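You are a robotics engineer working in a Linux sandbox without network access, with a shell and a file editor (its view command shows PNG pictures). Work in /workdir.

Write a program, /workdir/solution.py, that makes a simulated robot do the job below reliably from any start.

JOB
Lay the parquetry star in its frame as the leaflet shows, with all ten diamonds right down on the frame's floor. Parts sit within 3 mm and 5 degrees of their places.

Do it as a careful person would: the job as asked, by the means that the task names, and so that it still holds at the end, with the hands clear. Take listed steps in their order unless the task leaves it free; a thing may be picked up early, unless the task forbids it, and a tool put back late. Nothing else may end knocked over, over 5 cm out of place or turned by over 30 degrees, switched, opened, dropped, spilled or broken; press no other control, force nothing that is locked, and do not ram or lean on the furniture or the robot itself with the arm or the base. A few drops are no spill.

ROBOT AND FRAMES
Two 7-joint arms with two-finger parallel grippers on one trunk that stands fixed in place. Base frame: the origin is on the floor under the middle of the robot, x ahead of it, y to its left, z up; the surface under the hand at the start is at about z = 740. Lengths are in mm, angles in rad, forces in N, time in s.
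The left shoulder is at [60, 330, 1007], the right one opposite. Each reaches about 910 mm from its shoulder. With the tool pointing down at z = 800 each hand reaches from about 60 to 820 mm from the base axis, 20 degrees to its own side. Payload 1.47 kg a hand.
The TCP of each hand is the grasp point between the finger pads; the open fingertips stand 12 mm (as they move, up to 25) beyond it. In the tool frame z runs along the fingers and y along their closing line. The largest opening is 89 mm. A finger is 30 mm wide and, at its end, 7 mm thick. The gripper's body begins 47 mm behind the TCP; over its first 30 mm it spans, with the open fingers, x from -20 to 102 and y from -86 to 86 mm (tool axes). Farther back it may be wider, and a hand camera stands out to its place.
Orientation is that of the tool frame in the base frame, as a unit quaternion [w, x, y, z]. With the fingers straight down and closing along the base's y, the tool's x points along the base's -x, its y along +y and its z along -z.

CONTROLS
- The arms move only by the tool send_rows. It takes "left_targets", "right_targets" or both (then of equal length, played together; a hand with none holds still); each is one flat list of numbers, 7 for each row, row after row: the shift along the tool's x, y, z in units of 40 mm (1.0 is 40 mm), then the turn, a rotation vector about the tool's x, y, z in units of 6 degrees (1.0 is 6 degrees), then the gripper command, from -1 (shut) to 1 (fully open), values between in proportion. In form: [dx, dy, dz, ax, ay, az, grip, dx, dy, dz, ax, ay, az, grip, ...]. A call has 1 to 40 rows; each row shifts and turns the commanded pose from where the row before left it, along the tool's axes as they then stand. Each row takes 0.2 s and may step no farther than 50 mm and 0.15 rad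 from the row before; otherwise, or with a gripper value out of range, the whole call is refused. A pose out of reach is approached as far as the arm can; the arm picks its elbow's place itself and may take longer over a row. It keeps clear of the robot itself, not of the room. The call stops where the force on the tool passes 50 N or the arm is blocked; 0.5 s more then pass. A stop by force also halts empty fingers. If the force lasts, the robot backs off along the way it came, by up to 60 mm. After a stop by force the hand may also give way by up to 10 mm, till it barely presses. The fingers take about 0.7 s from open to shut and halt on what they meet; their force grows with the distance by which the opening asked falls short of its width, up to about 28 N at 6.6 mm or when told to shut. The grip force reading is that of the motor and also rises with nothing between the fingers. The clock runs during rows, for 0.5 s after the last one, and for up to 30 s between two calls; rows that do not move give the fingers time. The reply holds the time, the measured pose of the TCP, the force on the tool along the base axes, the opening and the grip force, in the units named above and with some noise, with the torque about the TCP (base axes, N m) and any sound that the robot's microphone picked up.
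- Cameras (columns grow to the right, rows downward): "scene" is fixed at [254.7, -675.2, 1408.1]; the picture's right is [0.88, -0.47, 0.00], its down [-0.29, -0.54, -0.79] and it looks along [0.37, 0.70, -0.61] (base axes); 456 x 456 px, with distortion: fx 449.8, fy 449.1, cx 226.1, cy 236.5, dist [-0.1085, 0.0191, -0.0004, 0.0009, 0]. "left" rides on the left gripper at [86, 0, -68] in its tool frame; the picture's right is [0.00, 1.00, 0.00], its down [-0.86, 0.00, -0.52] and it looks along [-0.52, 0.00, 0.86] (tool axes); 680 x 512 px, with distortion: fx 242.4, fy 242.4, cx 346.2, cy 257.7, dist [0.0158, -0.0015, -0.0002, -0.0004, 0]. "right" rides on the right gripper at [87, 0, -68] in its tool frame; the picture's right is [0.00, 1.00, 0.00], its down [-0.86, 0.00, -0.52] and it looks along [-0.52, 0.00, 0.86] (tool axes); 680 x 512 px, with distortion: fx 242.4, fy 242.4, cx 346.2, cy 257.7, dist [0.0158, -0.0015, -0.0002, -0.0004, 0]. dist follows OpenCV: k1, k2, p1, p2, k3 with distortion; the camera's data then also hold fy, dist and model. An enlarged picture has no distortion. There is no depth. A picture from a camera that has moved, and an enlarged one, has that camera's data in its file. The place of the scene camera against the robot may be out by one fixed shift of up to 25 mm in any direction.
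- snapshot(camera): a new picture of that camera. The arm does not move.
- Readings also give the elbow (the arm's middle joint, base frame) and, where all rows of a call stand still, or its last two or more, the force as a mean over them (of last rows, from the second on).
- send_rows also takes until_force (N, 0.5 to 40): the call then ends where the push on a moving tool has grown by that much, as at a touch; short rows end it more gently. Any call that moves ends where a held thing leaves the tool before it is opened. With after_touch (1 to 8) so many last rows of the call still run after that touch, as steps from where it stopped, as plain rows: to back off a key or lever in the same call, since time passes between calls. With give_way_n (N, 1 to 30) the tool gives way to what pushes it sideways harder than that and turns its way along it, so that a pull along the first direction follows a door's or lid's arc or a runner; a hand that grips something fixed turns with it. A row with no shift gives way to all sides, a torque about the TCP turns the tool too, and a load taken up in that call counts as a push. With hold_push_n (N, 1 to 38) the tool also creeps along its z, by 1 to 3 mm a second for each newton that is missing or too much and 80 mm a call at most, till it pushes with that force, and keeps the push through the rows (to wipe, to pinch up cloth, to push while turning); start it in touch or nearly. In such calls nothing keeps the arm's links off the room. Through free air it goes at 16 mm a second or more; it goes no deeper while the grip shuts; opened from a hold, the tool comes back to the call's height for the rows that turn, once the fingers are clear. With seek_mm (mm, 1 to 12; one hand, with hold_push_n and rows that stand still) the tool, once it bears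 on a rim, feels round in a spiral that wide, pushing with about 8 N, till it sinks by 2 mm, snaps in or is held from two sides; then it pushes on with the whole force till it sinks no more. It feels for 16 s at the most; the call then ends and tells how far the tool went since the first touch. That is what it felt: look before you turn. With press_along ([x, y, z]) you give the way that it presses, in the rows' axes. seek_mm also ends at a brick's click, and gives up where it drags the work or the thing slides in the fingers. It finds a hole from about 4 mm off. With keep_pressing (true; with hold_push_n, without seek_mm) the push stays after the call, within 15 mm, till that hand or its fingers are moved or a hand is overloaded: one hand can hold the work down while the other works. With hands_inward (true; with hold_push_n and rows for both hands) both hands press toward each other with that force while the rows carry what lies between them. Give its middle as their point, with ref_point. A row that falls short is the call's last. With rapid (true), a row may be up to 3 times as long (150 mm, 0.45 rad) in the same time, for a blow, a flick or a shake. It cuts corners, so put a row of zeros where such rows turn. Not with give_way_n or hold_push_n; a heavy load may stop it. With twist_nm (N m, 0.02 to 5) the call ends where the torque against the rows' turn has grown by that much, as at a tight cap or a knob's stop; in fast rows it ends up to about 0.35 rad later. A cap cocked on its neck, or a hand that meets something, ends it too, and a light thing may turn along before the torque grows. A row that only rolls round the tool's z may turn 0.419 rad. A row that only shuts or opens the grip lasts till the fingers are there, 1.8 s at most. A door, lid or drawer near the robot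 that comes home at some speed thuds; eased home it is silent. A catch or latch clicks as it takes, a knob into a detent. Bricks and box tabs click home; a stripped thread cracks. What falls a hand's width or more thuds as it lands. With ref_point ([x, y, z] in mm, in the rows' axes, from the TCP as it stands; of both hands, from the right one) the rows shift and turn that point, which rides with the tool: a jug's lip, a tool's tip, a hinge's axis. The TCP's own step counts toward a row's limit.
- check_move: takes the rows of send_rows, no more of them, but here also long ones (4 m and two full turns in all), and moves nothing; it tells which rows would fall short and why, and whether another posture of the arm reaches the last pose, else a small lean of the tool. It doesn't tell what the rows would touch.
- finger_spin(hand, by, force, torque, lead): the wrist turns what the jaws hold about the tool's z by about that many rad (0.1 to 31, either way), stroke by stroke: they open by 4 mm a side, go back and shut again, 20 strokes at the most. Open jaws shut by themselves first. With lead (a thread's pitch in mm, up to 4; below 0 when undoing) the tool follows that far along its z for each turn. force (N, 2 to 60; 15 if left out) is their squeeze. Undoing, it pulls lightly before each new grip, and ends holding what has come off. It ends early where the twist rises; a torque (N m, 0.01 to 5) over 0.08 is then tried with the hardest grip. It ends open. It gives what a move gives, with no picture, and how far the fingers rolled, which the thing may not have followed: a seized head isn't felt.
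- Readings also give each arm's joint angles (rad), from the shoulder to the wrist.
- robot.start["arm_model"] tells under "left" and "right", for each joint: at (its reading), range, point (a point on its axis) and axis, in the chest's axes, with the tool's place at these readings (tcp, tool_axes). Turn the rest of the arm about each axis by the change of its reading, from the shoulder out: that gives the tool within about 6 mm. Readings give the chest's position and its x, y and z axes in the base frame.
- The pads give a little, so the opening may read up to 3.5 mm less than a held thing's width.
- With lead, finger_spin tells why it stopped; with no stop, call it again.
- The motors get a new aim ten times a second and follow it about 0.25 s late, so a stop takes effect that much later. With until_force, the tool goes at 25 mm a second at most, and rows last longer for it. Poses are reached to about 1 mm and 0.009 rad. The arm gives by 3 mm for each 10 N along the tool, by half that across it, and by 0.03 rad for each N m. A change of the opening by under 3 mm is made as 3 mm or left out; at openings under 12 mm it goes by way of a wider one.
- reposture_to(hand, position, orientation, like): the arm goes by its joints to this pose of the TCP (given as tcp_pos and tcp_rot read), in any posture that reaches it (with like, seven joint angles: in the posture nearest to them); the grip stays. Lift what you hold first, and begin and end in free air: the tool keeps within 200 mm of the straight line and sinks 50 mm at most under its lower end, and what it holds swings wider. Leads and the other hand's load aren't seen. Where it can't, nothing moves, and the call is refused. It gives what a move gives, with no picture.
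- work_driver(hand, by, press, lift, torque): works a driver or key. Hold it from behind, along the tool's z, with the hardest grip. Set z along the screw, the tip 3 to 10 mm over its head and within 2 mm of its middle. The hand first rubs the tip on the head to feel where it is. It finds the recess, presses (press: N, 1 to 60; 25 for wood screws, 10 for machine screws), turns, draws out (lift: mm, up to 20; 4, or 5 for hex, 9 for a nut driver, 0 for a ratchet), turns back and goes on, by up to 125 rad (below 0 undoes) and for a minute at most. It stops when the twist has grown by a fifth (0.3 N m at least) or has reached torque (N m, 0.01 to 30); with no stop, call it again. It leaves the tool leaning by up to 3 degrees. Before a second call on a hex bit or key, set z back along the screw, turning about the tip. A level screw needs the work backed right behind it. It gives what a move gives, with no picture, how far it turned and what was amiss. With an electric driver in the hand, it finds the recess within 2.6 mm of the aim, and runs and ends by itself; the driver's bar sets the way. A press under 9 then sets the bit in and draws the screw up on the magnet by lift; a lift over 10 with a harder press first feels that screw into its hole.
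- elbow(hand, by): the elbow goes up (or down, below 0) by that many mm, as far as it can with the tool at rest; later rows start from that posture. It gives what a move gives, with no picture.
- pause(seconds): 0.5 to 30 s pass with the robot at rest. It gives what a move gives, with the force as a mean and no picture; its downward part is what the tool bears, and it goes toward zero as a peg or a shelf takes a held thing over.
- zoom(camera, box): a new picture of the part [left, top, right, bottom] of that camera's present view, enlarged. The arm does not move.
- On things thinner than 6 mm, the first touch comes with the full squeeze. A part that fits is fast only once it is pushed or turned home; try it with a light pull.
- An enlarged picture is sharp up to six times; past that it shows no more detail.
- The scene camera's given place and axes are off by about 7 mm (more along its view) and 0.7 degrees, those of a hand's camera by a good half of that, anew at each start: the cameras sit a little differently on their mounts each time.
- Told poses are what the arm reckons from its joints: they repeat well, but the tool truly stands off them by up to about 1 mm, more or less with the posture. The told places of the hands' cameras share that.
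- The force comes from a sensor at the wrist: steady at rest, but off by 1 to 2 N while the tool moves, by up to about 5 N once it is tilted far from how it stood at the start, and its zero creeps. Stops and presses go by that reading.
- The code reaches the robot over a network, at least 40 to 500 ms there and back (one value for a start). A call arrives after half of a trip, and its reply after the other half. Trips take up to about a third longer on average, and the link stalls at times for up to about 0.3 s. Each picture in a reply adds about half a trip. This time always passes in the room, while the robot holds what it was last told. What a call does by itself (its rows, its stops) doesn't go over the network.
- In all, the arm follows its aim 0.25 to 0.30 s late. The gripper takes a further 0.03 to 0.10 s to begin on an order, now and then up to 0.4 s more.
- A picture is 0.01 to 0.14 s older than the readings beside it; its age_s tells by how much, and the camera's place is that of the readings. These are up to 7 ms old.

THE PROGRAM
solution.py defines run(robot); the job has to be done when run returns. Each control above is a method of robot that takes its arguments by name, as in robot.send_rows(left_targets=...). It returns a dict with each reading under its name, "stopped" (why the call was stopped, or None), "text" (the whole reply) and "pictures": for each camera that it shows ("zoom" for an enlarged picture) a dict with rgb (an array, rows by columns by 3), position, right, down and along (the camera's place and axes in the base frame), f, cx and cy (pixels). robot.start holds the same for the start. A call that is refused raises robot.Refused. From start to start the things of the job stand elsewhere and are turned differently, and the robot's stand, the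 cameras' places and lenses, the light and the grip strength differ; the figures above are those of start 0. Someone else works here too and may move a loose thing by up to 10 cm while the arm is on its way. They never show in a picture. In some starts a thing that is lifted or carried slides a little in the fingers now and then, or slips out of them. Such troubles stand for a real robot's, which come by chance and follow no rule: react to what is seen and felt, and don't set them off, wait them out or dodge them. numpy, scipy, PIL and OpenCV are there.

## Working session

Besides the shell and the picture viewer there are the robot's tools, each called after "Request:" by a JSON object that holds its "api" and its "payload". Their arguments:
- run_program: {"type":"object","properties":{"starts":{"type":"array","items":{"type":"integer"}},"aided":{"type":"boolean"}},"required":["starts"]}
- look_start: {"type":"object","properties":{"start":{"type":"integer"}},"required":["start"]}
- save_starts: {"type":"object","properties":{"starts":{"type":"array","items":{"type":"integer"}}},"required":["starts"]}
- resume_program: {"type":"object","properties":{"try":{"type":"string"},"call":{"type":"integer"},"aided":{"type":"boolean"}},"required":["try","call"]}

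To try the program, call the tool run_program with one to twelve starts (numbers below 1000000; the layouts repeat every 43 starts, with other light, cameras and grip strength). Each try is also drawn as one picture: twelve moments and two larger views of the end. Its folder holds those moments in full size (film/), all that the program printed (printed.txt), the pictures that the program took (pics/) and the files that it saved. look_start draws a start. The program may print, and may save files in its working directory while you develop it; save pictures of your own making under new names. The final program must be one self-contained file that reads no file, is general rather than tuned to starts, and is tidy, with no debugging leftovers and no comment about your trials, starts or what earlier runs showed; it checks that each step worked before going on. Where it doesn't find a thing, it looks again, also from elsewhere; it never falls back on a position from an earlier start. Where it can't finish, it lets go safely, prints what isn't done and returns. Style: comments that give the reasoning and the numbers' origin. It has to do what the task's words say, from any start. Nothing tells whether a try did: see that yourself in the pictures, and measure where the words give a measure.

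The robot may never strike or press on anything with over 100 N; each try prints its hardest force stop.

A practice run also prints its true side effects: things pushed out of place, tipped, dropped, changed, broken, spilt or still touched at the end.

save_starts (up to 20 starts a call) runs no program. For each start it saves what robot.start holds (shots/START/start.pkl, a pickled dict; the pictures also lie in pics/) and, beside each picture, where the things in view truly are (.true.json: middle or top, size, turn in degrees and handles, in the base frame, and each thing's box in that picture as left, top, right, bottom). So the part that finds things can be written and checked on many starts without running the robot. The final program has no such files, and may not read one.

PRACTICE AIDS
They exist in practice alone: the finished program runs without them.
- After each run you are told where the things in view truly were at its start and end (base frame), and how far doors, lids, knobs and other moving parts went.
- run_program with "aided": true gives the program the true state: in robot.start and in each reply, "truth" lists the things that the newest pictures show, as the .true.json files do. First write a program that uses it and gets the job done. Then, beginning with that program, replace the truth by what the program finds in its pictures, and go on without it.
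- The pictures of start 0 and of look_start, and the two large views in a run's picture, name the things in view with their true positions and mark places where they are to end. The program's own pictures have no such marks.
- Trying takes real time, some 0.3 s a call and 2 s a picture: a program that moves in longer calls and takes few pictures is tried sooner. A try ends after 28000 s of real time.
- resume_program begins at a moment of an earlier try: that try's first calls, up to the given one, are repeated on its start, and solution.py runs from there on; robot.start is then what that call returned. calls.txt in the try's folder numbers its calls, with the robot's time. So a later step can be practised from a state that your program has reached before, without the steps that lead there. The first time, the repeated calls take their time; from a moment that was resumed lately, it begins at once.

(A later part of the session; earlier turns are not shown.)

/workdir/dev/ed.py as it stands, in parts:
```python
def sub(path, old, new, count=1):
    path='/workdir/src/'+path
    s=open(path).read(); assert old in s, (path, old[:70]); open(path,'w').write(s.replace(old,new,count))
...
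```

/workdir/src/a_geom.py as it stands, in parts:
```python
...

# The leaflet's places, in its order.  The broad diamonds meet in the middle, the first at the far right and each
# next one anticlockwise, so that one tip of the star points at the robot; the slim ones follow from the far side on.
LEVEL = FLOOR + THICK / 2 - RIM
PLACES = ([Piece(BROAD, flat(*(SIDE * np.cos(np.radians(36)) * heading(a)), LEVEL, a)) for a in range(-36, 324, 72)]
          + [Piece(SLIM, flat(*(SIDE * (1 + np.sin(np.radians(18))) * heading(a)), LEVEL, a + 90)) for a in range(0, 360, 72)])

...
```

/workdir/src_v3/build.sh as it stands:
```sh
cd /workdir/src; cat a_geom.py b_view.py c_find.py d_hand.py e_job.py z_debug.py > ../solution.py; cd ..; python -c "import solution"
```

```bash
cd /workdir && cat src/d_hand.py src/z_debug.py
```

```text
# ------------------------------------------------------------------------------------------------------- hands

WIDE = 88.8     # the fully open gap


class Hand:
    """One arm with its camera.  Poses are q as in tool_pose, in axes that both hands share."""

    def __init__(self, robot, name):
        self.robot, self.name = robot, name
        self.side = 1 if name == 'left' else -1
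        self.shoulder = np.array([60.0, 330.0 * self.side, 1007.0])
        self.offset = np.zeros(3)       # told places less shared ones
        self.mount = np.zeros(6)        # the camera's true pose against its told one
        self.calibrated = False
        self.opening = WIDE
        self.held = None                # a Piece with its pose in the tool's axes
        self.aim = np.zeros(6)
        self.read(robot.start)
        self.aim = self.q
        # Out of the other hand's way and above all that stands on the table.
        self.rest = np.array([340.0, 350.0 * self.side, 1010.0, 30.0 * self.side, 0, 0])

    def read(self, reply):
        w, x, y, z = reply[self.name + '_tcp_rot']
        self.T = pose(np.array(reply[self.name + '_tcp_pos']) - self.offset, Rotation.from_quat([x, y, z, w]).as_matrix())
        self.q = tool_angles(self.T, self.aim[3])
        self.gap = reply[self.name + '_finger_gap']
        self.force = np.array(reply[self.name + '_force'])

    def shift_axes(self, step):
        self.offset = self.offset + step
        self.aim, self.q = (np.r_[q[:3] - step, q[3:]] for q in (self.aim, self.q))
        self.T = tool_pose(self.q)

    def steps(self, path, step, turn_step=8.0):
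        """The poses of single rows along path, after the present aim.  The angles run evenly, so the wrist turns
        the way meant."""
        poses = [self.aim]
        for end in path:
            way = end - poses[-1]
            count = int(np.ceil(max(norm(way[:3]) / step, norm(way[3:]) / turn_step, 1)))
            poses.extend(np.linspace(poses[-1], end, count + 1)[1:])
        return poses

    def rows(self, poses):
        changes = [inv(tool_pose(a)) @ tool_pose(b) for a, b in zip(poses, poses[1:])]
        grip = 2 * self.opening / WIDE - 1
        return {self.name + '_targets': [float(v) for T in changes for v in (*T[:3, 3] / 40, *turn_of(T[:3, :3]) / 6, grip)]}

    def send(self, path, step, **options):
        """Plays the path; gives why it was stopped, or None."""
        poses, gap = self.steps(path, step), self.gap
        for first in range(0, len(poses) - 1, 40):
            part = poses[first:first + 41]
            reply = self.robot.send_rows(**self.rows(part), **options)
            self.aim = part[-1]
            self.read(reply)
            if reply['stopped']:
                self.aim = self.q
            if self.held and self.gap < gap - 6:
                self.held = None
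                raise Trouble('the diamond slipped out of the fingers')
            if reply['stopped']:
                return reply['stopped']
        return None

    def move(self, *path, step=45.0):
        """A move through free air, with a still row at its end for the arm to catch up."""
        path = [np.asarray(q, float) for q in path]
        end = path[-1]
        stopped = self.send(path + [end], step)
        if not stopped and norm(self.q[:3] - end[:3]) > 2:
            stopped = self.send([end] * 3, step)
        if not stopped and norm(self.q[:3] - end[:3]) > 2.5:
            # Where a row fell short, the later ones went on from there; the rest of the way is made up.
            trace('OFF', self.q - end)
            self.aim = self.q
            stopped = self.send([end] * 3, min(step, 15.0))
        if stopped or norm(self.q[:3] - end[:3]) > 5 or norm(self.q[3:] - end[3:]) > 3:
            self.aim = self.q
            raise Trouble('the %s arm did not get where it was sent (%s)' % (self.name, stopped or 'out of reach'))

    def reaches(self, *path):
        """Asks the robot itself whether it can follow the path."""
        return 'fall short' not in self.robot.check_move(**self.rows(self.steps(path, 300.0, 60.0)))['text']

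    def settle(self, q):
        """Moves to q as exactly as the arm can.  Its aim is rounded to about 1 mm and half a degree, while its
        readings are good to 0.1 mm, so what is left is tried off in a few small steps."""
        self.move(q, step=3.0)
        for _ in range(4):
            left = q - self.q
            if norm(left[:2]) < 0.4 and abs(left[3]) < 0.3:
                break
            self.move(q + np.clip(self.aim - q + 0.8 * left * [1, 1, 0, 1, 0, 0], -1.3, 1.3))

    def stretch(self, q):
        """What the arm has left of its reach at q.  From the arm model: the wrist lies 247 mm behind the TCP and
        76 mm off the tool's axis, and upper arm and forearm span 648 mm."""
        z = tool_pose(q)[:3, 2]
        way = q[:3] - 247 * z - self.shoulder
        return 648 - np.hypot(way @ z, norm(way - (way @ z) * z) - 76)

    def wrist(self, q):
        """How far the tool is turned from the direction of the arm, towards the other hand."""
        return self.side * (q[3] - bearing(q[:2] - self.shoulder[:2]))

    def angles_for(self, T):
        """q for the tool pose T, or None where the arm is too short or the wrist would pass its stop, which is
        near a turn of 0."""
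        q = tool_angles(T, bearing(T[:2, 3] - self.shoulder[:2]) + 130 * self.side)
        return q if self.stretch(q) > 5 and 12 < self.wrist(q) < 240 else None

    def at_height(self, z):
        return np.r_[self.aim[:2], z, self.aim[3:]]

    def up_to(self, q, z):
        """q raised to the height z, or as near to it as the arm reaches."""
        while z > q[2] and self.stretch(np.r_[q[:2], z, q[3:]]) < 8:
            z -= 5
        return np.r_[q[:2], max(z, q[2]), q[3:]]

    def grip(self, opening):
        self.opening = opening
        self.send([self.aim], 1.0)

    def feel(self, z, force=3.0, step=1.5):
        """Sinks towards the height z; tells whether a touch ended that.  3 N is just over the sensor's error.  The
        arm gives by up to 0.8 mm to a newton, so z has to lie well below what is felt for."""
        return self.send([self.at_height(z)], step, until_force=force) is not None

    def drag(self, shifts, step):
        """From a touch, presses on by 1.5 mm, which is about 3 N, and goes through the level shifts (x, y).  The
        fingertips grip wood better than wood or the table do, so a diamond under them comes along."""
        self.send([self.aim + np.r_[shift, -1.5, 0, 0, 0] for shift in [(0, 0), (0, 0), *shifts, shifts[-1]]], step)

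    def go_home(self):
        """Goes to rest in the posture with the elbow up and the wrist near one end of its turn (that of the start's
        readings), from which rows can turn the tool towards the other hand by most of a full turn."""
        x, y, z, w = Rotation.from_matrix(tool_pose(self.rest)[:3, :3]).as_quat()
        like = [0.0, -0.3, 0.0, 2.1, 0.0, 1.3, -2.5]
        reply = self.robot.reposture_to(hand=self.name, position=[float(v) for v in self.rest[:3] + self.offset],
                                        orientation=[float(v) for v in (w, x, y, z)], like=like)
        self.aim = self.rest
        self.read(reply)
        self.aim = self.q

    def look(self, points=None, part=None):
        """A picture: the whole view, the given part of it, or the part that holds the given points."""
        blocks = [(prism, self.T, 1.0) for prism in gripper_parts(self.gap)]
        if points is not None:
            # The camera's place and lens as the task gives them; the margin covers how they vary.
            p = apply(inv(self.T @ pose([86.5, 0, -68], np.c_[[0, 1, 0], [-0.855, 0, -0.519], [-0.519, 0, 0.855]])), points)
            u = p[:, :2] / np.maximum(p[:, 2:], 1) * 242.4 + [346, 258]
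            part = np.r_[np.clip(u.min(0) - 15, 0, [600, 452]), np.clip(u.max(0) + 15, [80, 60], [680, 512])]
        if part is None:
            picture = self.robot.snapshot(camera=self.name)['pictures'][self.name]
        else:
            picture = self.robot.zoom(camera=self.name, box=[int(v) for v in part])['pictures']['zoom']
        return View(picture, self.offset, self.mount, blocks)



# ---- practice only
import pickle as _pk, sys as _sys, traceback as _tb, time as _time
LOG = []; NOTE = {}; TR = []
INJECT = 0.5; MODES = ['near', 'near', 'low', 'far', 'far', 'tumble']
def _f(v):
    if isinstance(v, (float, np.floating)): return '%.2f' % v
    if isinstance(v, np.ndarray): return '[' + ' '.join('%.1f' % x for x in v.ravel()) + ']'
    if isinstance(v, (list, tuple)): return '(' + ' '.join(_f(x) for x in v) + ')'
    return str(v)
def trace(*a): TR.append('c%d p%d ' % (NOTE.get('calls', 0), len(LOG) - 1) + ' '.join(_f(v) for v in a))
_look = Hand.look
_vinit = View.__init__
def _vi(self, picture, *a):
    _vinit(self, picture, *a); self._pic = picture
View.__init__ = _vi
def _lk(self, *a, **k):
    v = _look(self, *a, **k); p = dict(v._pic)
    p['rgb'] = cv2.imencode('.png', np.asarray(p['rgb']))[1]
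    f = _sys._getframe(1); tag = f.f_code.co_name
    if tag == 'look_down': tag = _sys._getframe(2).f_code.co_name.replace('look_at_star', 'inspect')
    j = NOTE.get('job')
    LOG.append(dict(h=self.name, tag=tag, pic=p, offset=self.offset.copy(), mount=self.mount.copy(), T=self.T.copy(), q=self.q.copy(), gap=self.gap,
                    frame=j.frame, laid={n: p.T for n, p in j.laid.items()}, loose=[(k.name, T) for k, T in j.loose],
                    held=self.held and (self.held.kind.name, self.held.T), truth=NOTE.get('truth')))
    return v
Hand.look = _lk
class _Spy:
    def __init__(s, r): s._r = r; s.start = r.start; s.Refused = r.Refused
    def __getattr__(s, n):
        def call(**k):
            NOTE['calls'] = NOTE.get('calls', 0) + 1
            r = getattr(s._r, n)(**k)
            if r.get('truth'): NOTE['truth'] = r['truth']
            NOTE['text'] = r['text']
            if r.get('stopped') and ('until_force' not in k or 'left the' in r['stopped']): trace('STOPPED', r['stopped'])
            if n == 'check_move' and 'fall short' in r['text']: trace('SHORT', r['text'][:200])
            if n == 'send_rows' and ('short' in r['text'] or 'reach' in r['text']): trace('TEXT', r['text'][:300].replace('\n', ' '))
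            return r
        return call
_print = print
def print(*a):
    trace('PRINT', *a); _print(*a)
_lay = Job.lay
def _lay_inject(self, number, q):
    """Rehearses the recovery: opens the fingers at a random spot over the frame."""
    rng, hand = NOTE['rng'], self.hand
    if number not in NOTE['done'] and rng.random() < INJECT:
        NOTE['done'].add(number)
        mode = rng.choice(MODES)
        off, yaw, z = {'near': (rng.normal(0, 2, 2), rng.normal(0, 1.5), HOVER), 'low': (-rng.uniform(1, 3) * (self.frame[:3, :3] @ self.way_in(number))[:2] + rng.normal(0, .5, 2), 0, rng.uniform(22, 28)),
                       'tumble': (heading(rng.uniform(90, 270)) * rng.uniform(40, 130), rng.normal(0, 15), HOVER + 15),
                       'far': (heading(rng.uniform(90, 270)) * rng.uniform(5, 70), rng.normal(0, 15), HOVER)}[mode]
        p = q + np.r_[off, z, yaw, 0, (mode == 'tumble') * rng.choice([-42, 42])]
        if hand.angles_for(tool_pose(p)) is not None:
            self.travel(np.r_[p[:2], max(hand.aim[2], q[2] + HOVER), p[3:]], step=25.0); hand.move(p)
            trace('INJECT', number, mode, off, yaw, z)
            held, hand.held = hand.held, None
            hand.grip(held.kind.width + 6); hand.move(raised(hand.aim, 25)); hand.held = held; hand.grip(0.0)
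    NOTE['done'].add(number)
    return _lay(self, number, q)
Job.lay = _lay_inject
_run = run
def run(robot):
    t0 = _time.process_time()
    NOTE.update(rng=np.random.default_rng(int(sum(np.asarray(p['rgb']).sum() for p in robot.start['pictures'].values()))), done=set())
    try:
        _run(_Spy(robot))
    except Exception:
        print(_tb.format_exc())
    j = NOTE.pop('job'); NOTE.update(frame=j.frame, free=j.free, bare=j.bare)
    trace('cpu', _time.process_time() - t0)
    open('trace.txt', 'w').write('\n'.join(TR) + '\n')
    _pk.dump((LOG, NOTE), open('log.pkl', 'wb'))
```

```bash
cd /workdir && sed -n 1,380p src/e_job.py
```

```text
# --------------------------------------------------------------------------------------------------------- job

HIGH = TABLE + 215      # the hands start above this level, clear of all that stands on the table
HOVER = 32.0            # height over its place at which a diamond is measured: 12 mm over its neighbours

# How far the fingertips reach down a diamond's sides.  The laid ones stand 10 mm over the rim: with 9 mm the fingers
# stay above the rim, and with 6.5 mm a diamond is 3 mm inside the rim before they come down to its neighbours' tops.
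LAY_DEPTHS = (9.0, 6.5)
FETCH_DEPTHS = (14.0, 9.0, 6.0)

# grasp is the tool's pose on the piece; the fingers close to width, and reach by depth past the face whose normal is out.
Grip = namedtuple('Grip', 'cost hand piece q opening grasp width depth out')


def grasp_pose(kind, face, pad, lean, depth):
    """The tool's pose on a diamond when it comes from one face and a pad lies flat on another."""
    out, across = kind.normals[face], kind.normals[pad]
    R = np.c_[np.cross(out, across), across, -out] @ turn([0, lean, 0])
    return pose((kind.levels[face] - depth) * out - tip_length(2 * kind.levels[pad]) * R[:, 2], R)


def release_pose(kind, grasp):
    """How a held diamond is put on the table, over the origin.  One that stood on edge is held by its flat faces; it
    is let go at a slant of 45 degrees and falls flat, as a slim one rights itself only from less than 34."""
    R = turn(45 * np.cross(kind.normals[np.argmin(kind.normals @ grasp[:3, 2])], UP))
    return pose([0, 0, TABLE - (kind.corners @ R[2]).min()], R)


def raised(q, by):
    return np.r_[q[:2], q[2] + by, q[3:]]


def way_between(A, B):
    """The shift and turn, as a change of q, that take a diamond from A to B; it looks the same after half a turn."""
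    return np.r_[(B - A)[:2, 3], 0, wrap(bearing(B[:, 0]) - bearing(A[:, 0]), 180), 0, 0]


class Job:
    def __init__(self, robot):
        self.hands = [Hand(robot, 'left'), Hand(robot, 'right')]
        self.hand = self.hands[0]       # the one at work; the other rests
        self.frame = None
        self.laid = {}                  # for the number of each filled place, its diamond as last seen
        self.loose = []                 # the other diamonds, where last seen
        self.last_seen = None           # where a missing diamond is looked for first
        self.grid = self.bare = self.free = self.room = None    # maps of the table
        # What went on since the star last grew, so that what failed is not simply repeated.
        self.setbacks, self.tried, self.coaxed = 0, [], Counter()

    def place(self, number):
        return Piece(PLACES[number].kind, self.frame @ PLACES[number].T)

    def known(self, without=None):
        return [piece for piece in list(self.laid.values()) + self.loose if piece is not without]

    def relief(self, without=None):
        return Relief(self.frame, self.known(without))

    def forget(self, piece):
        self.loose = [p for p in self.loose if p is not piece]
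        self.laid = {number: p for number, p in self.laid.items() if p is not piece}
        self.last_seen = piece.T[:2, 3]

    def missing(self, *kinds):
        return sum(max(5 - sum(piece.kind is kind for piece in self.known()), 0) for kind in kinds)

    def is_near(self, piece, number, distance, angle):
        way = way_between(piece.T, self.place(number).T)
        return piece.kind is PLACES[number].kind and norm(way[:2]) < distance and abs(way[3]) < angle

    # ---- getting about

    def use(self, hand):
        if hand is not self.hand:
            self.park()
            self.hand = hand

    def park(self):
        self.hand.move(self.hand.up_to(self.hand.aim, self.hand.rest[2]), self.hand.rest)

    def can_follow(self, hand, *path):
        self.use(hand)
        return hand.reaches(*path)

    def elbow_room(self, q, gap):
        """How far the gripper at q is from the furniture, that is from all that was not seen to be free table."""
        points = apply(tool_pose(q), gripper_points(gap))
        return self.room[self.grid.index(points[points[:, 2] < HIGH])].min(initial=100.0)

    def fits(self, q, gap, relief):
        """Whether the gripper at q keeps 2 mm from the known things, and clear of the furniture."""
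        points = apply(tool_pose(q), gripper_points(gap))
        around = points[:, None] + [[2, 2, 0], [2, -2, 0], [-2, 2, 0], [-2, -2, 0]]
        return (relief.under(around) < around[..., 2] - 1).all() and self.elbow_room(q, gap) > 2

    def travel(self, q, step=45.0):
        """Takes the working hand to q by the simplest way that clears the furniture; else it goes over the top."""
        hand, start = self.hand, self.hand.aim
        level, via = max(start[2], q[2]), self.frame[:2, 3] - [60, 0]
        rise, fall = hand.up_to(start, level), hand.up_to(q, level)
        ways = [[q], [rise, fall, q], [np.r_[via, level, start[3:]], np.r_[via, level, q[3:]], fall, q]]
        gap = hand.gap if hand.held else hand.opening
        room = max(min(8.0, self.elbow_room(start, gap), self.elbow_room(q, gap)) - 2, 1)
        stretch = min(4.0, hand.stretch(start), hand.stretch(q)) - 1
        for way in ways:
            poses = np.concatenate([np.linspace(a, b, 20)[1:] for a, b in zip([start] + way, way)])
            if all(self.elbow_room(p, gap) >= room and hand.stretch(p) > stretch and hand.wrist(p) > 5 for p in poses):
                trace('way', len(way), min(hand.stretch(p) for p in poses), min(hand.wrist(p) for p in poses))
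                return hand.move(*way, step=step)
        trace('way', 'top')
        hand.move(*(hand.up_to(p, max(level, hand.rest[2])) for p in (start, q)), q, step=step)

    # ---- getting to know the scene

    def find_frame(self):
        for x, y in ((450, 100), (550, 300), (330, 60)):
            for hand in self.hands:
                self.use(hand)
                hand.opening = WIDE
                hand.move(hand.at_height(1060), [x, y * hand.side, 1060, 10 * hand.side, 0, 0])
                # The upper part of the view holds no dark fingers, which would make the camera wash out the rest.
                for part in ([120, 0, 560, 330], None):
                    frame = spot_frame(hand.look(part=part))
                    if frame is not None:
                        return frame
        raise Trouble('the frame was not found')

    def calibrate(self, hand):
        """Finds the hand's true height by a touch on the frame's floor, and its camera's true mounting from three
        views of the frame.  The first hand's idea of the frame's place becomes that of both."""
        self.use(hand)
        middle = self.frame[:2, 3]
        back = heading(bearing(hand.shoulder[:2] - middle))
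        # 25 mm from the middle, the fingertips miss the rim even if the first sighting is 35 mm off.
        tip, hand.opening = tip_length(0), 0.0
        q = np.r_[middle + 25 * back, RIM + 30 + tip, 30 * hand.side, 0, 0]
        hand.move(hand.up_to(q, hand.aim[2]), q)
        hand.feel(FLOOR + 6 + tip, 5.0, 5.0)
        if not hand.feel(FLOOR - 10 + tip):
            raise Trouble('no floor was felt in the frame')
        hand.shift_axes([0, 0, hand.q[2] - tip - FLOOR])
        hand.move(hand.at_height(RIM + 70))
        hand.opening = WIDE
        views = []
        for yaw, z, behind in ((140, 900, 0), (80, 845, 10), (20, 930, 70)):
            yaw = (yaw + 7 * self.setbacks) * hand.side
            hand.move([*(middle + 40 * back - behind * heading(yaw)), z, yaw, 0, 0])
            views.append(hand.look(apply(self.frame, FRAME.corners * 1.1)))
        share, mount, frame = fit_mount(views, self.frame)
        trace('cal', mount, (frame - self.frame)[:2, 3], share)
        if share < 0.8:
            raise Trouble('the %s camera could not be calibrated' % hand.name)
        if any(other.calibrated for other in self.hands):
            hand.shift_axes(frame[:3, 3] - self.frame[:3, 3])
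        else:
            self.frame, self.grid = frame, Relief(frame, []).grid
            self.bare = np.abs(apply(inv(frame), self.grid.points(RIM))[..., :2]).max(2) < MAT_HALF + 4
            self.free, self.room = self.bare.copy(), np.zeros(self.grid.shape)
        hand.mount, hand.calibrated = mount, True

    def frame_in(self, view, pieces):
        """The frame as this very picture shows it, which takes out the errors of the arm's present posture; they
        are about 1 mm.  Two sides are enough to fix it.  None if it is not there."""
        fit = fit_pose([view], self.frame, frame_edges, [1.5, 1.5, 0.7, 0.15, 0.15, 0.7], (2.2, 1, 0.5, 0.4),
                       [(kind, T, 1.5) for kind, T in pieces])
        trace('frame', (inv(self.frame) @ fit.x)[:3, 3], bearing(fit.x[:, 0]), fit.share, fit.sides)
        return flat(*fit.x[:2, 3], RIM, bearing(fit.x[:, 0])) if fit.share > 0.6 and fit.sides >= 2 else None

    def look_down(self, middle, half, z, yaw=15.0):
        """A picture of the table within half of middle, by the nearer hand, from the height z."""
        if abs(middle[1]) > 130:
            self.use(self.hands[int(middle[1] < 0)])
        hand = self.hand
        # The fingers hide what lies more than 40 degrees ahead of the camera, which is 86 mm behind the TCP.
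        q = np.r_[middle, z, 0, 0, 0]
        q[3] = bearing(middle - hand.shoulder[:2]) + yaw * hand.side
        q[:2] -= (0.3 * (z - TABLE) - 45) * heading(q[3])
        while hand.stretch(q) < 15:
            q[:2] += 10 * heading(bearing(hand.shoulder[:2] - q[:2]))
        hand.opening = WIDE
        self.travel(q)
        return hand.look([[*(middle + np.multiply(half, [a, b])), TABLE] for a in (-1, 1) for b in (-1, 1)])

    def pick_out(self, search, seeds, fallen=True):
        """Brings the loose diamonds up to date with what a search sees over the seeds."""
        self.loose = [p for p in self.loose if norm(seeds - p.T[:2, 3], axis=1).min(initial=np.inf) > 5
                      or not search.views[0].shows(apply(p.T, p.kind.corners)).all()
                      or search.confirm(p.kind, p.T, self.known(p))[0]]
        for turns, kind in product((LYING, FALLEN) if fallen else (LYING,), (BROAD, SLIM)):
            if self.missing(kind):
                self.loose += search.find(kind, self.known(), seeds, turns)[:self.missing(kind)]
        trace('loose', [(p.kind.name, np.round(p.T[:3, 3]), round(tilt_of(p.T))) for p in self.loose])

    def take_in(self, view, fallen=True):
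        """Brings the diamonds round the frame and the map of the free table up to date with a picture."""
        search, cells = Search([view], self.frame), self.grid.points(TABLE)
        self.bare |= bare_table(view, search.clues[0].tones, self.grid)
        # A diamond is an island in the bare table, or is on the mat; the furniture's clutter is not searched.
        ground = cv2.morphologyEx(self.bare.astype(np.uint8), cv2.MORPH_CLOSE, disc(25)) > 0
        seeds = Grid(view.eye, (420, 420), 3.5).xy.reshape(-1, 2)
        self.pick_out(search, seeds[ground[self.grid.index(seeds)] & (norm(seeds - self.frame[:2, 3], axis=1) > 115)], fallen)
        self.free |= self.bare
        for kind, T in self.loose:
            # The table under and just behind a diamond, with the sharp part of its shadow, is no furniture.
            near = np.abs(self.grid.xy - T[:2, 3]).max(2) < 90
            self.free[near] |= kind.hides(apply(inv(T), view.eye), apply(inv(T), cells[near]), 5.0)
        furniture = cv2.morphologyEx((~self.free).astype(np.uint8), cv2.MORPH_OPEN, disc(6))
        self.room = ndimage.distance_transform_edt(furniture == 0) * self.grid.cell

    def survey_side(self, side, shift=0.0):
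        self.use(self.hands[side < 0])
        middle = self.frame[:2, 3] + [-40, side * (230 + shift)]
        self.take_in(self.look_down(middle, (260, 230), 1060, 15 + shift / 4 + 12 * (self.setbacks % 3)), bool(shift))

    def prepare(self):
        """Does what is still left of getting to know the scene."""
        if not any(hand.calibrated for hand in self.hands):
            for hand in self.hands:
                hand.go_home()
            self.frame = self.find_frame()
        for hand in sorted(self.hands, key=lambda hand: hand is not self.hand):
            if not hand.calibrated:
                self.calibrate(hand)
                self.survey_side(hand.side)

    def seek(self):
        """Looks for missing diamonds: where one was last seen, over the frame, on both sides, then from elsewhere."""
        middle, yaw = self.frame[:2, 3], 15 + 35 * (self.setbacks % 3)
        looks = [lambda: self.take_in(self.look_down(self.last_seen, (170, 170), 960, yaw)),
                 lambda: self.inspect(25), lambda: self.survey_side(1), lambda: self.survey_side(-1),
                 lambda: self.take_in(self.look_down(middle - [230, 0], (200, 280), 1060)),
                 lambda: self.survey_side(1, 120), lambda: self.survey_side(-1, 120), lambda: self.inspect(50)]
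        for look in looks[self.last_seen is None:]:
            if not self.missing(BROAD, SLIM):
                break
            look()

    def look_at_star(self, yaw):
        """A picture of the frame, with its camera put where the frame shows it to be."""
        view = self.look_down(self.frame[:2, 3], (135, 135), 915, yaw)
        frame = self.frame_in(view, self.known())
        if frame is None:
            moved = spot_frame(self.look_down(self.frame[:2, 3], (250, 250), 1000))
            self.frame = self.frame if moved is None else moved
            raise Trouble('the frame is not where it was')
        view.T = self.frame @ inv(frame) @ view.T
        return view

    def inspect(self, turned=0.0):
        """Looks at the star, from another side after each setback.  A place counts as filled only while its diamond
        is seen to lie in it.  Where something is amiss, a second view tells heights and tilts."""
        yaw = 25 + (turned + 25 * self.setbacks) % 75
        views = [self.look_at_star(yaw)]
        if not self.missing(BROAD, SLIM) and not self.check_laid(Search(views, self.frame)):
            return
        search = Search(views + [self.look_at_star(yaw + 110)], self.frame)
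        seeds = Grid(self.frame[:2, 3], (130, 130), 3.0).xy.reshape(-1, 2)
        # A fallen diamond is found first, as it may hide laid ones.
        self.pick_out(search, seeds)
        for piece in self.check_laid(search):
            self.forget(piece)
            self.pick_out(search, seeds)

    def check_laid(self, search):
        """Notes where the laid diamonds lie now, and gives those that are not in their places."""
        gone = []
        for number, piece in list(self.laid.items()):
            kind, T = self.place(number)
            others = occluders(self.frame, self.known(piece))
            if any(view.shows(apply(T, kind.section(2, THICK / 2)), others).mean() < 0.6 for view in search.views):
                continue
            fit = fit_pose(search.views, T, kind.edges, [3, 3, 0.2, 0.1, 0.1, 4], (2.5, 1.2, 0.6), others)
            colour = search.coloured(kind, fit.x, others)
            trace('inspect', number, (inv(T) @ fit.x)[:2, 3], way_between(T, fit.x)[3], fit.share, colour)
            if fit.share > 0.7 and colour > 0.5:
                self.laid[number] = Piece(kind, fit.x)
            else:
                gone.append(piece)
        return gone

    # ---- planning

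    def failures(self, q):
        return sum(norm(q[:2] - other[:2]) < 15 and norm(q[3:] - other[3:]) < 15 for other in self.tried)

    def grips(self, piece, leans, depths, relief):
        """The ways to take a piece.  Deep grips, upright tools, room for the fingers and an arm well within its reach
        are best."""
        (kind, T), found = piece, []
        top = kind.upper_part(T)
        if (relief.under(top) > top[:, 2] + 2 * CORE).any():
            return found
        faces = [(face, pad) for face, pad in product(range(6), repeat=2)
                 if (face < 4) != (pad < 4) and kind.normals[face] @ T[2, :3] > 0.6]
        for hand, (face, pad), lean, depth in product(self.hands, faces, leans, depths):
            # A leaning fingertip has one corner lower than its middle; that corner stays 3 mm over the table.
            width = 2 * kind.levels[pad]
            reach = min(depth - min(abs(lean), 8) / 8, THICK - 3 - 15 * np.sin(np.radians(abs(lean))))
            grasp = grasp_pose(kind, face, pad, lean, reach)
            q = hand.angles_for(T @ grasp)
            if q is None or hand.stretch(raised(q, 80)) < 3 or self.failures(q) > 1:
                continue
            # Set down at a slant, a deep or leaning grip on its flat faces would bring the lower finger on the table.
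            if face < 4 and (depth > 9 or abs(lean) > 12):
                continue
            for extra, cost in ((16, 0), (8, 10)):
                if self.fits(q, width + extra, relief):
                    cost += (norm(q[4:]) + 100 / depth - 100 / depths[0] + 3 * (hand is not self.hand) + 20 * (face < 4)
                             + max(20 - hand.stretch(q), 0) / 4 + max(15 - self.elbow_room(q, width + extra), 0) / 2
                             + 8 * self.failures(q))
                    found.append(Grip(cost, hand, piece, q, width + extra, grasp, width, reach, kind.normals[face]))
                    break
        return sorted(found, key=lambda grip: grip.cost)

    def release_height(self, kind, T, grasp, relief):
        """How far over its pose T a diamond has to be let go for the opening fingers to clear its neighbours."""
        tips = np.concatenate([gripper_points(kind.width + extra)[:28] for extra in (2, 10)])
        tips = apply(T @ grasp, np.c_[tips[:, :2], np.full(len(tips), tip_length(kind.width))])
        return max((relief.under(tips) + 0.7 - tips[:, 2]).max(), 0.0)

    def lay_plans(self, piece, number, relief):
        """The ways to bring a piece to its place in one grip, as (cost, grip, q at the place)."""
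        plans = []
        for grip, half_turn in product(self.grips(piece, (0, 4, -4, 8, -8), LAY_DEPTHS, relief), (0, 180)):
            T = nudge(self.place(number).T, [0, 0, 0, 0, 0, half_turn])
            q = grip.hand.angles_for(T @ grip.grasp)
            if q is not None and self.elbow_room(q, piece.kind.width + 10) > 2:
                height = self.release_height(piece.kind, T, grip.grasp, relief)
                if height < RIM - FLOOR - 1.2:
                    plans.append((grip.cost + max(25 - grip.hand.stretch(q), 0) / 3 + abs(grip.hand.wrist(q) - 100) / 60
                                  + abs(q[3] - grip.q[3]) / 60 + height / 2, grip, q))
        return plans

    def parking_place(self, kind, grasp, number):
        """A pose on the free table at which the working hand can set a diamond down; if possible, one from which
        it can then go to the place of that number in one grip."""
        hand, relief = self.hand, self.relief()
        taken = ndimage.distance_transform_edt(relief.height <= TABLE) * self.grid.cell
        spots = Grid(self.frame[:2, 3], (280, 280), 35.0).xy.reshape(-1, 2)
        spots = spots[(taken[self.grid.index(spots)] > 62) & (self.room[self.grid.index(spots)] > 60)]
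        found, release = [], release_pose(kind, grasp)
        for spot in sorted(spots, key=lambda spot: norm(spot - self.frame[:2, 3] + [190, 0])):
            for yaw in sorted(range(0, 360, 30), key=lambda yaw: abs(wrap(yaw + bearing(-grasp[:2, 0]) - hand.aim[3]))):
                T, lying = flat(*spot, 0, yaw) @ release, Piece(kind, flat(*spot, TABLE + THICK / 2, yaw))
                q = hand.angles_for(T @ grasp)
                if q is None or not self.fits(raised(q, 4), hand.gap + 8, relief):
                    continue
                found.append((T, q))
                if number is None or any(plan[0] < 20 for plan in self.lay_plans(lying, number, relief)):
                    if hand.reaches(raised(q, 60), q):
                        return T, q
                    found.pop()
            if len(found) > 30:
                break
        if not found:
            raise Trouble('there is no room to set a diamond down')
        return found[0]

    def presses(self, piece, relief):
        """The ways to set the shut fingertips on a piece, over its middle, as (cost, hand, q), best first.  They
        measure 30 by 14 mm, so along a slim diamond they touch nothing else."""
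        (kind, T), found = piece, []
        top = T[:3, 3] + UP / (kind.normals @ T[2, :3] / kind.levels).max()
        for hand, angle, lean in product(self.hands, range(0, 360, 30), (0, 10, -10, 20, -20)):
            R = tool_pose([0, 0, 0, bearing(T[:, 0]) + angle, lean, 0])[:3, :3]
            # A leaning fingertip bears on one edge, 15 mm from its middle; that edge goes to the middle.
            q = hand.angles_for(pose(top - R @ [-15 * np.sign(lean), 0, tip_length(0)], R))
            if q is not None and self.fits(raised(q, 3), 0, relief):
                found.append((abs(lean) + max(12 - self.elbow_room(q, 0), 0) + 15 * (kind is SLIM and angle % 180 > 0)
                              + max(12 - hand.stretch(raised(q, 45)), 0) + 8 * self.failures(q)
                              + (abs(q[3] - hand.aim[3]) / 60 if hand is self.hand else 12), hand, q))
        return sorted(found, key=lambda press: press[0])

    def slide_path(self, piece, hand, q, relief):
        """The shortest path, in steps of 10 mm, along which a fingertip at q can draw a hemmed-in diamond to where it
        can be gripped, as shifts (x, y); or None.  It cannot climb even the mat's edge."""
        kind, T = piece
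        foot = apply(T, kind.section(-2, -THICK / 2, 9))
        paths, queue, handy = {(0, 0): []}, [(0, 0)], set()
```

```bash
cd /workdir && sed -n 381,750p src/e_job.py
```

```text
        for last in queue:
            ground = np.maximum(relief.under(foot[:, :2] + last), foot[:, 2])
            for step in sorted(product((-10, 0, 10), repeat=2), key=norm):
                shift = (last[0] + step[0], last[1] + step[1])
                end = q + np.r_[shift, 3, 0, 0, 0]
                if (shift in paths or norm(shift) > 170 or (relief.under(foot[:, :2] + shift) > ground + 1).any()
                        or hand.angles_for(tool_pose(end)) is None or not self.fits(end, 0, relief)):
                    continue
                paths[shift] = paths[last] + [shift]
                queue.append(shift)
                # It may lag behind the fingertip, so it goes one step farther than needed.
                if self.grips(Piece(kind, pose([*shift, 0]) @ T), (0, 10, -10), (9.0,), relief):
                    if last in handy:
                        return paths[shift]
                    handy.add(shift)
        return None

    # ---- handling

    def look_again(self, piece, q):
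        """Looks at a piece from just over q, as somebody may have moved it.  Gives it as it lies now."""
        self.tried.append(q)
        self.travel(raised(q, 75))
        view = self.hand.look(apply(piece.T, piece.kind.corners * [1.5, 2, 1]))
        self.forget(piece)
        merit, seen = Search([view], self.frame).confirm(piece.kind, piece.T, self.known(), 0.3 + 0.1 * piece.kind.slope(piece.T),
                                                         (8, 4, 2, 1, 0.5))
        if not merit:
            raise Trouble('a %s diamond is not where it was seen' % piece.kind.name)
        if tilt_of(seen.T) > 2:
            return seen
        # Lying flat, it rests on a level known by touch, which is surer than its size in the picture.
        levels = self.relief().under(apply(seen.T, piece.kind.section(3, 0))) + THICK / 2
        level = min(levels, key=lambda level: abs(level - seen.T[2, 3]))
        return Piece(piece.kind, flat(*seen.T[:2, 3], level if abs(level - seen.T[2, 3]) < 2.5 else seen.T[2, 3],
                                      bearing(seen.T[:, 0])))

    def pick(self, grip):
        hand = grip.hand
        self.use(hand)
        hand.opening = grip.opening
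        kind, T = self.look_again(grip.piece, grip.q)
        q = tool_angles(T @ grip.grasp, hand.aim[3])
        # The fingertips stop 8 mm over its top, and go the rest of the way under a force limit.
        hand.move(q + np.r_[(grip.depth + 8) * T[:3, :3] @ grip.out, 0, 0, 0])
        if hand.send([q, q], 2.0, until_force=4.0):
            raise Trouble('the fingers met something on their way down')
        if abs(hand.q[2] - q[2]) > 0.6:
            hand.move(raised(q, q[2] - hand.q[2]))
        hand.grip(0.0)
        trace('gripped', hand.gap, hand.q - q, grip.depth)
        if abs(hand.gap - grip.width) > 2.5:
            hand.grip(grip.opening)
            raise Trouble('the fingers did not close on the sides of the diamond')
        # The pads have centred and squared it; along and across their faces it is where it lay.
        lying = inv(hand.T) @ T
        hand.held = Piece(kind, pose([lying[0, 3], 0, lying[2, 3]], inv(grip.grasp)[:3, :3]))
        hand.move(raised(hand.aim, max(self.relief().height.max() + 12 - apply(T, kind.corners)[:, 2].min(), 12)), step=12.0)
        T = hand.T @ hand.held.T
        if grip.width == THICK and upside_down(hand.look(apply(T, kind.corners)), kind, T):
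            hand.held = Piece(kind, nudge(hand.held.T, [0, 0, 0, 180, 0, 0]))

    def set_down(self, number=None):
        """Puts the held diamond on the free table."""
        hand, (kind, in_hand) = self.hand, self.hand.held
        T, q = self.parking_place(kind, inv(in_hand), number)
        self.travel(np.r_[q[:2], max(hand.aim[2], q[2] + 40), q[3:]], step=25.0)
        if not hand.feel(q[2] + 8, 4.0, 4.0):
            hand.feel(q[2] - 7)
        trace('set_down', hand.q - q)
        if hand.q[2] > q[2] + 15:
            self.room[norm(self.grid.xy - T[:2, 3], axis=2) < 70] = 10
            raise Trouble('something lies where the diamond was to be set down')
        self.last_seen = T[:2, 3] = (hand.T @ in_hand)[:2, 3]
        self.let_go()
        if tilt_of(T) < 2:
            self.loose.append(Piece(kind, T))

    def let_go(self):
        """Opens by 4 mm a side and draws the fingers straight out."""
        hand = self.hand
        hand.held = None
        hand.grip(hand.gap + 8)
        clear = hand.aim - np.r_[18 * hand.T[:3, 2], 0, 0, 0]
        hand.move(clear, raised(clear, 30), step=12.0)

    def measure_held(self, view):
        """Measures how the diamond sits in the fingers; tells whether it is still fit to be laid."""
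        hand, (kind, in_hand) = self.hand, self.hand.held
        # Where the pads cover the top's chamfer, its edge would seem to lie farther in.
        end = tip_length(hand.gap)
        depth = end - in_hand[2, 3] + THICK / 2
        pads = [(box(-16, 16, *sorted((s * (hand.gap / 2 - 3), s * (hand.gap / 2 + 3))), end - depth - 3, end), hand.T, 0.0)
                for s in (1, -1)]
        camera, tip = view.T, pose([0, 0, end - depth / 2])

        def moved(x):
            return nudge(tip, x) @ inv(tip) @ in_hand

        def fitted(start, spread):
            fit = fit_edges([view], lambda x: [(camera, hand.T @ moved(start + x))], kind.edges, spread, (2, 1, 0.5, 0.4), pads)
            return fit._replace(x=start + fit.x)

        # Between the pads it can sink and tip.  One picture tells that only to about 0.5 mm and 1 degree, so it is
        # taken to sit as it did unless another pose shows clearly better.
        fit = fitted(np.zeros(6), [1.5, 1, 0.4, 0.2, 0.3, 1])
        trace('held', fit.x, fit.share, fit.sides, fit.weight)
        if fit.weight < 0.97:
            slid = max((fitted(np.array([0, 0, sunk, 0, tipped, 0]), [2, 1, 2, 0.3, 3, 1])
                        for sunk, tipped in product((-3, 0, 3, 6), (-12, -4, 0, 4, 12))),
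                       key=lambda fit: fit.weight - abs(fit.x[4]) / 100)
            trace('held', slid.x, slid.share, slid.sides, slid.weight)
            fit = slid if slid.weight > fit.weight + 0.03 else fit
        if fit.weight > 0.7:
            hand.held = Piece(kind, moved(fit.x))
        return fit.weight > 0.7 and abs(fit.x[4]) < 6 and depth - fit.x[2] > 1.5

    def way_in(self, number):
        """The direction, in the frame's axes, in which the diamond of this place bears on its laid neighbours."""
        kind, T = PLACES[number]
        normals = kind.normals[:4] @ T[:3, :3].T
        beside = apply(T, (kind.corners[:4] + np.roll(kind.corners[:4], -1, 0)) * [0.5, 0.5, 0]) + 3 * normals
        way = sum((normals[PLACES[n].kind.outside_by(apply(inv(PLACES[n].T), beside)) < 0].sum(0) for n in self.laid),
                  np.zeros(3))
        return way / max(norm(way), 1e-6)

    def lay(self, number, q):
        """Lowers the held diamond into its place and lets go."""
        hand, kind = self.hand, self.hand.held.kind
        way = self.way_in(number)
        across = np.cross(UP, way) if way.any() else PLACES[number].T[:3, 1]
        self.travel(raised(q, max(HOVER, hand.aim[2] - q[2])), step=25.0)
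        for shift in ((0.3, 0), (1.0, 0), (0.5, 0.9), (0.5, -0.9), (-0.4, 0)):
            view = hand.look(part=[166, 125, 526, 396])
            if not self.measure_held(view):
                raise Trouble('the diamond has slid in the fingers')
            carried = Piece(kind, hand.T @ hand.held.T)
            frame = self.frame_in(view, self.known() + [carried])
            if frame is None:
                raise Trouble('the frame is not where it was')
            T = frame @ PLACES[number].T
            if T[:3, 0] @ carried.T[:3, 0] < 0:
                T = nudge(T, [0, 0, 0, 0, 0, 180])
            q = tool_angles(T @ inv(hand.held.T), hand.aim[3])
            height = self.release_height(kind, T, inv(hand.held.T), self.relief())

            def over(inward, sideways, up):
                return q + np.r_[frame[:3, :3] @ (inward * way + sideways * across) + up * UP, 0, 0, 0]

            # It comes down 3 mm away from its neighbours to just over the rim, and then moves up to them: that
            # squares them up, and its foot cannot catch on their tops.
            hand.move(over(-3, 0, THICK + 4), step=10.0)
            if not hand.feel(q[2] + RIM - FLOOR + 3, 3.0, 2.0):
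                hand.settle(over(*shift, RIM - FLOOR + 3))
                trace('settled', hand.q - over(*shift, RIM - FLOOR + 3), hand.force)
                touched = hand.feel(q[2] + (height or -1.0), 2.5, 0.8)
                trace('down', number, touched, hand.q - q, height, hand.force)
                if hand.q[2] - q[2] < max(height + 1.2, 3.0) or not touched:
                    return self.let_go()
            trace('caught', hand.q - q)
            hand.move(over(-1, 0, HOVER), step=12.0)
        raise Trouble('the diamond does not go into its place')

    def press(self, piece, number):
        """Brings a diamond that lies in or nearly in its place home with the shut fingers, and checks by the height
        of their touch that it is down."""
        self.forget(piece)
        place = self.place(number)
        for cost, hand, q in self.presses(piece, self.relief())[:6]:
            if self.can_follow(hand, raised(q, 45), q):
                break
        else:
            raise Trouble('no fingertip gets at the %s diamond in the frame' % piece.kind.name)
        level = q[2] + TOPS - apply(tool_pose(q), gripper_points(0))[:, 2].min()
        way = way_between(piece.T, place.T)[:2]
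        if not self.is_near(piece, number, np.inf, 2.0):
            # A fingertip cannot turn it, but drawn 1 mm farther, against its neighbours, it is squared up by them.
            way += (self.frame[:3, :3] @ self.way_in(number))[:2]
        hand.opening = 0.0
        self.travel(raised(q, 45), step=25.0)
        hand.move(raised(q, 16), step=10.0)
        for radius in (1.5, 2.5, None):
            touched = hand.feel(level - 8, 3.0 if way.any() else 5.0)
            left = hand.q[2] - level
            trace('press', number, touched, way, left)
            if not touched or radius is None or (left < 1.5 and not way.any()):
                break
            # One that is caught on an edge is also worked round a little, till it drops in.
            hand.drag([way] + [way + radius * heading(a) for a in range(0, 360, 30) if left >= 1.5] + [way], 1.0)
            way = np.zeros(2)
            hand.move(raised(hand.aim, 6))
        hand.move(raised(hand.aim, 45), step=15.0)
        if not touched or abs(left) > 1.5:
            raise Trouble('the %s diamond is not down on the floor of the frame' % piece.kind.name)
        self.laid[number] = place
        self.inspect()

    def shove(self, piece, number):
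        """Pushes a diamond that has landed on the rim in from outside, by its foot, as a push on its top would tip
        it into the hollow and wedge it.  Tells whether there was a way to."""
        kind, T = self.place(number)
        out = heading(bearing(T[:2, 3] - self.frame[:2, 3]))
        foot, home = (apply(at, kind.corners[4:])[:, :2] for at in (piece.T, T))
        if piece.T[2, 3] < T[2, 3] + 2 or (foot - home).mean(0) @ out < 1.5:
            return False
        # The narrow side of the fingertips lies 15 mm from their middle.  It starts 5 mm off and ends 1 mm in.
        corner = foot[np.argmax(foot @ out)]
        way = np.r_[((home @ out).max() - corner @ out - 6) * out, 0, 0, 0, 0]
        for hand, half_turn in product(sorted(self.hands, key=lambda hand: hand is not self.hand), (0, 180)):
            q = hand.angles_for(tool_pose([*(corner + 20 * out), RIM + 2 + tip_length(0), bearing(out) + half_turn, 0, 0]))
            if q is None or not self.fits(q, 0, self.relief(piece)) or not self.can_follow(hand, raised(q, 60), q, q + way):
                continue
            self.forget(piece)
            hand.opening = 0.0
            self.travel(raised(q, 60), step=25.0)
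            hand.move(raised(q, 32), step=15.0)
            if not hand.feel(q[2], 3.0, 3.0):
                stopped = hand.send([q + way] * 2, 0.8, until_force=4.0)
                trace('shoved', stopped, way[:2], hand.q - q - way, hand.force)
            hand.move(hand.aim + np.r_[4 * out, 0, 0, 0, 0], raised(q, 60), step=10.0)
            self.inspect()
            return True
        return False

    def coax(self, piece, number):
        trace('coax', number, piece.T[:3, 3], tilt_of(piece.T), way_between(piece.T, self.place(number).T)[[0, 1, 3]])
        self.coaxed[number] += 1
        if not self.shove(piece, number):
            self.press(piece, number)

    def slide(self, piece, q, path):
        """Draws a diamond over the table under the shut fingers."""
        hand = self.hand
        hand.opening = 0.0
        q = q + np.r_[self.look_again(piece, q).T[:2, 3] - piece.T[:2, 3], 0, 0, 0, 0]
        hand.move(raised(q, 16), step=12.0)
        if hand.feel(q[2] - 7):
            hand.drag(path, 4.0)
        hand.move(raised(hand.aim, 45), step=15.0)
        self.last_seen = hand.q[:2]

    # ---- choosing what to do

    def try_to_lay(self, pieces, number):
        plans = [plan for piece in pieces if piece.kind is PLACES[number].kind and tilt_of(piece.T) < 2
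                 for plan in self.lay_plans(piece, number, self.relief(piece))]
        for cost, grip, q in sorted(plans, key=lambda plan: plan[0])[:8]:
            if self.can_follow(grip.hand, raised(grip.q, 75), grip.q, raised(q, HOVER), q):
                trace('lay', number, grip.hand.name, cost, grip.q, q)
                self.pick(grip)
                self.lay(number, q)
                self.press(self.place(number), number)
                return True
        return False

    def try_to_fetch(self, pieces, number, depths):
        """Brings one of the pieces to a handier spot on the table, with the tool leaning if need be."""
        grips = [grip for piece in pieces
                 for grip in self.grips(piece, (0, 6, -6, 12, -12, 18, -18, 24, -24), depths, self.relief(piece))]
        for grip in sorted(grips, key=lambda grip: grip.cost)[:12]:
            if self.can_follow(grip.hand, raised(grip.q, 75), grip.q):
                trace('fetch', number, grip.hand.name, grip.cost, grip.q, tilt_of(grip.piece.T))
                self.pick(grip)
                self.set_down(number if grip.piece.kind is PLACES[number].kind else None)
                return True
        return False

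    def try_to_slide(self, pieces):
        for piece in pieces:
            relief = self.relief(piece)
            for cost, hand, q in self.presses(piece, relief)[:6]:
                path = self.slide_path(piece, hand, q, relief)
                if path and self.can_follow(hand, raised(q, 75), q, q + np.r_[path[-1], 0, 0, 0, 0]):
                    trace('slide', hand.name, cost, q, path)
                    self.slide(piece, q, path)
                    return True
        return False

    def try_to_coax(self, pieces, numbers, distance, angle, attempts):
        for piece, number in product(pieces, numbers):
            if self.is_near(piece, number, distance, angle) and self.coaxed[number] < attempts:
                self.coax(piece, number)
                return True
        return False

    def advance(self):
        """Does the next thing towards the finished star; tells whether there was any."""
        strays = [p for p in self.loose
                  if FRAME.outside_by(apply(inv(self.frame), apply(p.T, p.kind.section(3, 0))) * [1, 1, 0]).min() < 1e-6]
        # Laid diamonds are kept within 60 % of the 3 mm and 5 degrees allowed; the rest covers the measuring.
        for number, piece in self.laid.items():
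            if not strays and not self.is_near(piece, number, 1.8, 3.0) and self.coaxed[number] < 4:
                if self.coaxed[number] % 2 and not self.is_near(piece, number, np.inf, 3.0):
                    self.coaxed[number] += 1
                    if self.try_to_lay([piece], number):
                        return True
                self.coax(piece, number)
                return True
        empty = [number for number in range(10) if number not in self.laid]
        if not empty:
            return False
        number, kind = empty[0], PLACES[empty[0]].kind
        pieces = strays or [piece for piece in self.loose if piece.kind is kind]
        if (self.try_to_coax([p for p in strays if p.T[2, 3] < FLOOR + THICK / 2 + 2], [number], 8, 4, 2)
                or (len(strays) < 2 and self.try_to_lay(pieces, number))
                or self.try_to_fetch(pieces, number, FETCH_DEPTHS)
                or self.try_to_coax(strays, empty, 20, 30, 5)
                or self.try_to_fetch(pieces, number, (4.0,))
                or self.try_to_slide(pieces)):
            return True
        for piece in pieces:
            self.forget(piece)
        self.tried, self.coaxed = [], Counter()
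        raise Trouble('no %s diamond can be taken' % kind.name)

    def recover(self):
        """Gets the working hand up and empty from whatever went wrong, and looks at the star if it was near."""
        hand = self.hand
        if hand.q[2] < TOPS + 120:
            self.last_seen = hand.q[:2]
        if hand.q[2] < TOPS + 50:
            hand.move(hand.at_height(TOPS + 55), step=12.0)
        if hand.held:
            self.set_down()
        if hand.calibrated and self.last_seen is not None and norm(self.last_seen - self.frame[:2, 3]) < 150:
            self.inspect()

    def work(self, refused):
        """Goes on until the star is done, or has not grown through 15 setbacks."""
        upset, most = False, 0
        for _ in range(150):
            try:
                if upset:
                    self.recover()
                upset = False
                self.prepare()
                self.seek()
                if not self.advance():
                    return
            except (Trouble, refused) as trouble:
                print('Trying again:', trouble)
                upset, self.setbacks = True, self.setbacks + 1
                if self.setbacks >= 15:
                    return
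            if len(self.laid) > most:
                most, self.setbacks, self.tried, self.coaxed = len(self.laid), 0, [], Counter()

    def leave(self, refused):
        """Puts down what is still held, if need be right where the hand is, takes the hands away, and says how the
        job stands."""
        for attempt in range(4):
            try:
                if self.hand.held and attempt < 2:
                    self.set_down()
                elif self.hand.held:
                    self.hand.feel(TABLE, 3.0, 3.0)
                    self.let_go()
                self.park()
                break
            except (Trouble, refused) as trouble:
                print('While leaving:', trouble)
        undone = [number + 1 for number in range(10) if number not in self.laid or not self.is_near(self.laid[number], number, 3, 5)]
        print('Not done: no diamond lies true in places %s.' % undone if undone else 'The star is laid.')


def run(robot):
    job = Job(robot)
    NOTE['job'] = job
    job.work(robot.Refused)
    job.leave(robot.Refused)
```

```bash
cd /workdir && cp -r src src_v4 && sed -i 's/^INJECT = 0.5/INJECT = 0.0/' src/z_debug.py && PYTHONPATH=dev python - <<'EOF'
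from ed import *
sub('a_geom.py','''# The leaflet's places, in its order.  The broad diamonds meet in the middle, the first at the far right and each
# next one anticlockwise, so that one tip of the star points at the robot; the slim ones follow from the far side on.
''','''# The leaflet's places, in its order.  The broad diamonds meet in the middle: the first points away from the robot,
# up the page in the view from above, and the others follow anticlockwise; so do the slim ones, from the first's left.
''')
sub('a_geom.py','for a in range(-36, 324, 72)]','for a in range(0, 360, 72)]')
sub('a_geom.py','LEVEL, a + 90)) for a in range(0, 360, 72)])','LEVEL, a + 90)) for a in range(36, 360, 72)])')
EOF
sh src/build.sh; grep -n "PLACES = " -A2 solution.py; cat dev/ev.py; cat dev/sm.py
```

```text
194:PLACES = ([Piece(BROAD, flat(*(SIDE * np.cos(np.radians(36)) * heading(a)), LEVEL, a)) for a in range(0, 360, 72)]
195-          + [Piece(SLIM, flat(*(SIDE * (1 + np.sin(np.radians(18))) * heading(a)), LEVEL, a + 90)) for a in range(36, 360, 72)])
196-
# end check of aided runs from the last logged truth: python ev.py RUN
from lg import *
import glob
for d in sorted(glob.glob(f'/workdir/runs/{sys.argv[1]}_start*'),key=lambda d:int(d.split('start')[-1])):
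    L,N=pickle.load(open(d+'/log.pkl','rb')); tr=[l for l in L if l['tag']=='inspect'][-1]['truth']
    f=np.array([t for t in tr if 'frame' in t['name']][0]['centre'][:2]); E=[]
    for kind,T in S.PLACES:
        c=[t for t in tr if t['name'].startswith(kind.name)]; b=min(c,key=lambda t:np.linalg.norm(t['centre'][:2]-f-T[:2,3]))
        E.append((np.linalg.norm(b['centre'][:2]-f-T[:2,3]),abs(S.wrap(b['yaw']+90-S.bearing(T[:,0]),180)),abs(b['centre'][2]-761),b['tilt']))
    print(d.split('/')[-1],'worst mm, deg, dz, tilt',np.max(E,0),'pics',len(L),'calls',N['calls'])
# summary of runs from their traces: python sm.py RUN [start [from_call to_call]]
import sys,glob,re
last=""
for d in sorted(glob.glob(f'/workdir/runs/{sys.argv[1]}_start'+(sys.argv[2] if len(sys.argv)>2 else '*'))):
    try: T=open(d+'/trace.txt').read().splitlines()
    except Exception: print(d,'no trace'); continue
    print('==',d.split('/')[-1],len(T))
    lo,hi=(int(sys.argv[3]),int(sys.argv[4])) if len(sys.argv)>4 else (0,9999)
    for t in T:
        w=t.split()
        if len(w)<3 or not re.match(r'c\d+',w[0]): print('   ',t[:150]); continue
        if not lo<=int(w[0][1:])<=hi: continue
        if 'slipped out' in t and 'INJECT' in last: continue
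        if w[2] in ('PRINT','STOPPED','SHORT','TEXT','OFF','INJECT','coax','caught','fetch','slide','topple','flip') or (w[2]=='press' and abs(float(w[-1]))>1) or (w[2]=='set_down' and abs(float(w[5]))>2): print('  ',t.replace('PRINT Trying again:','!')[:130]); last=t
```

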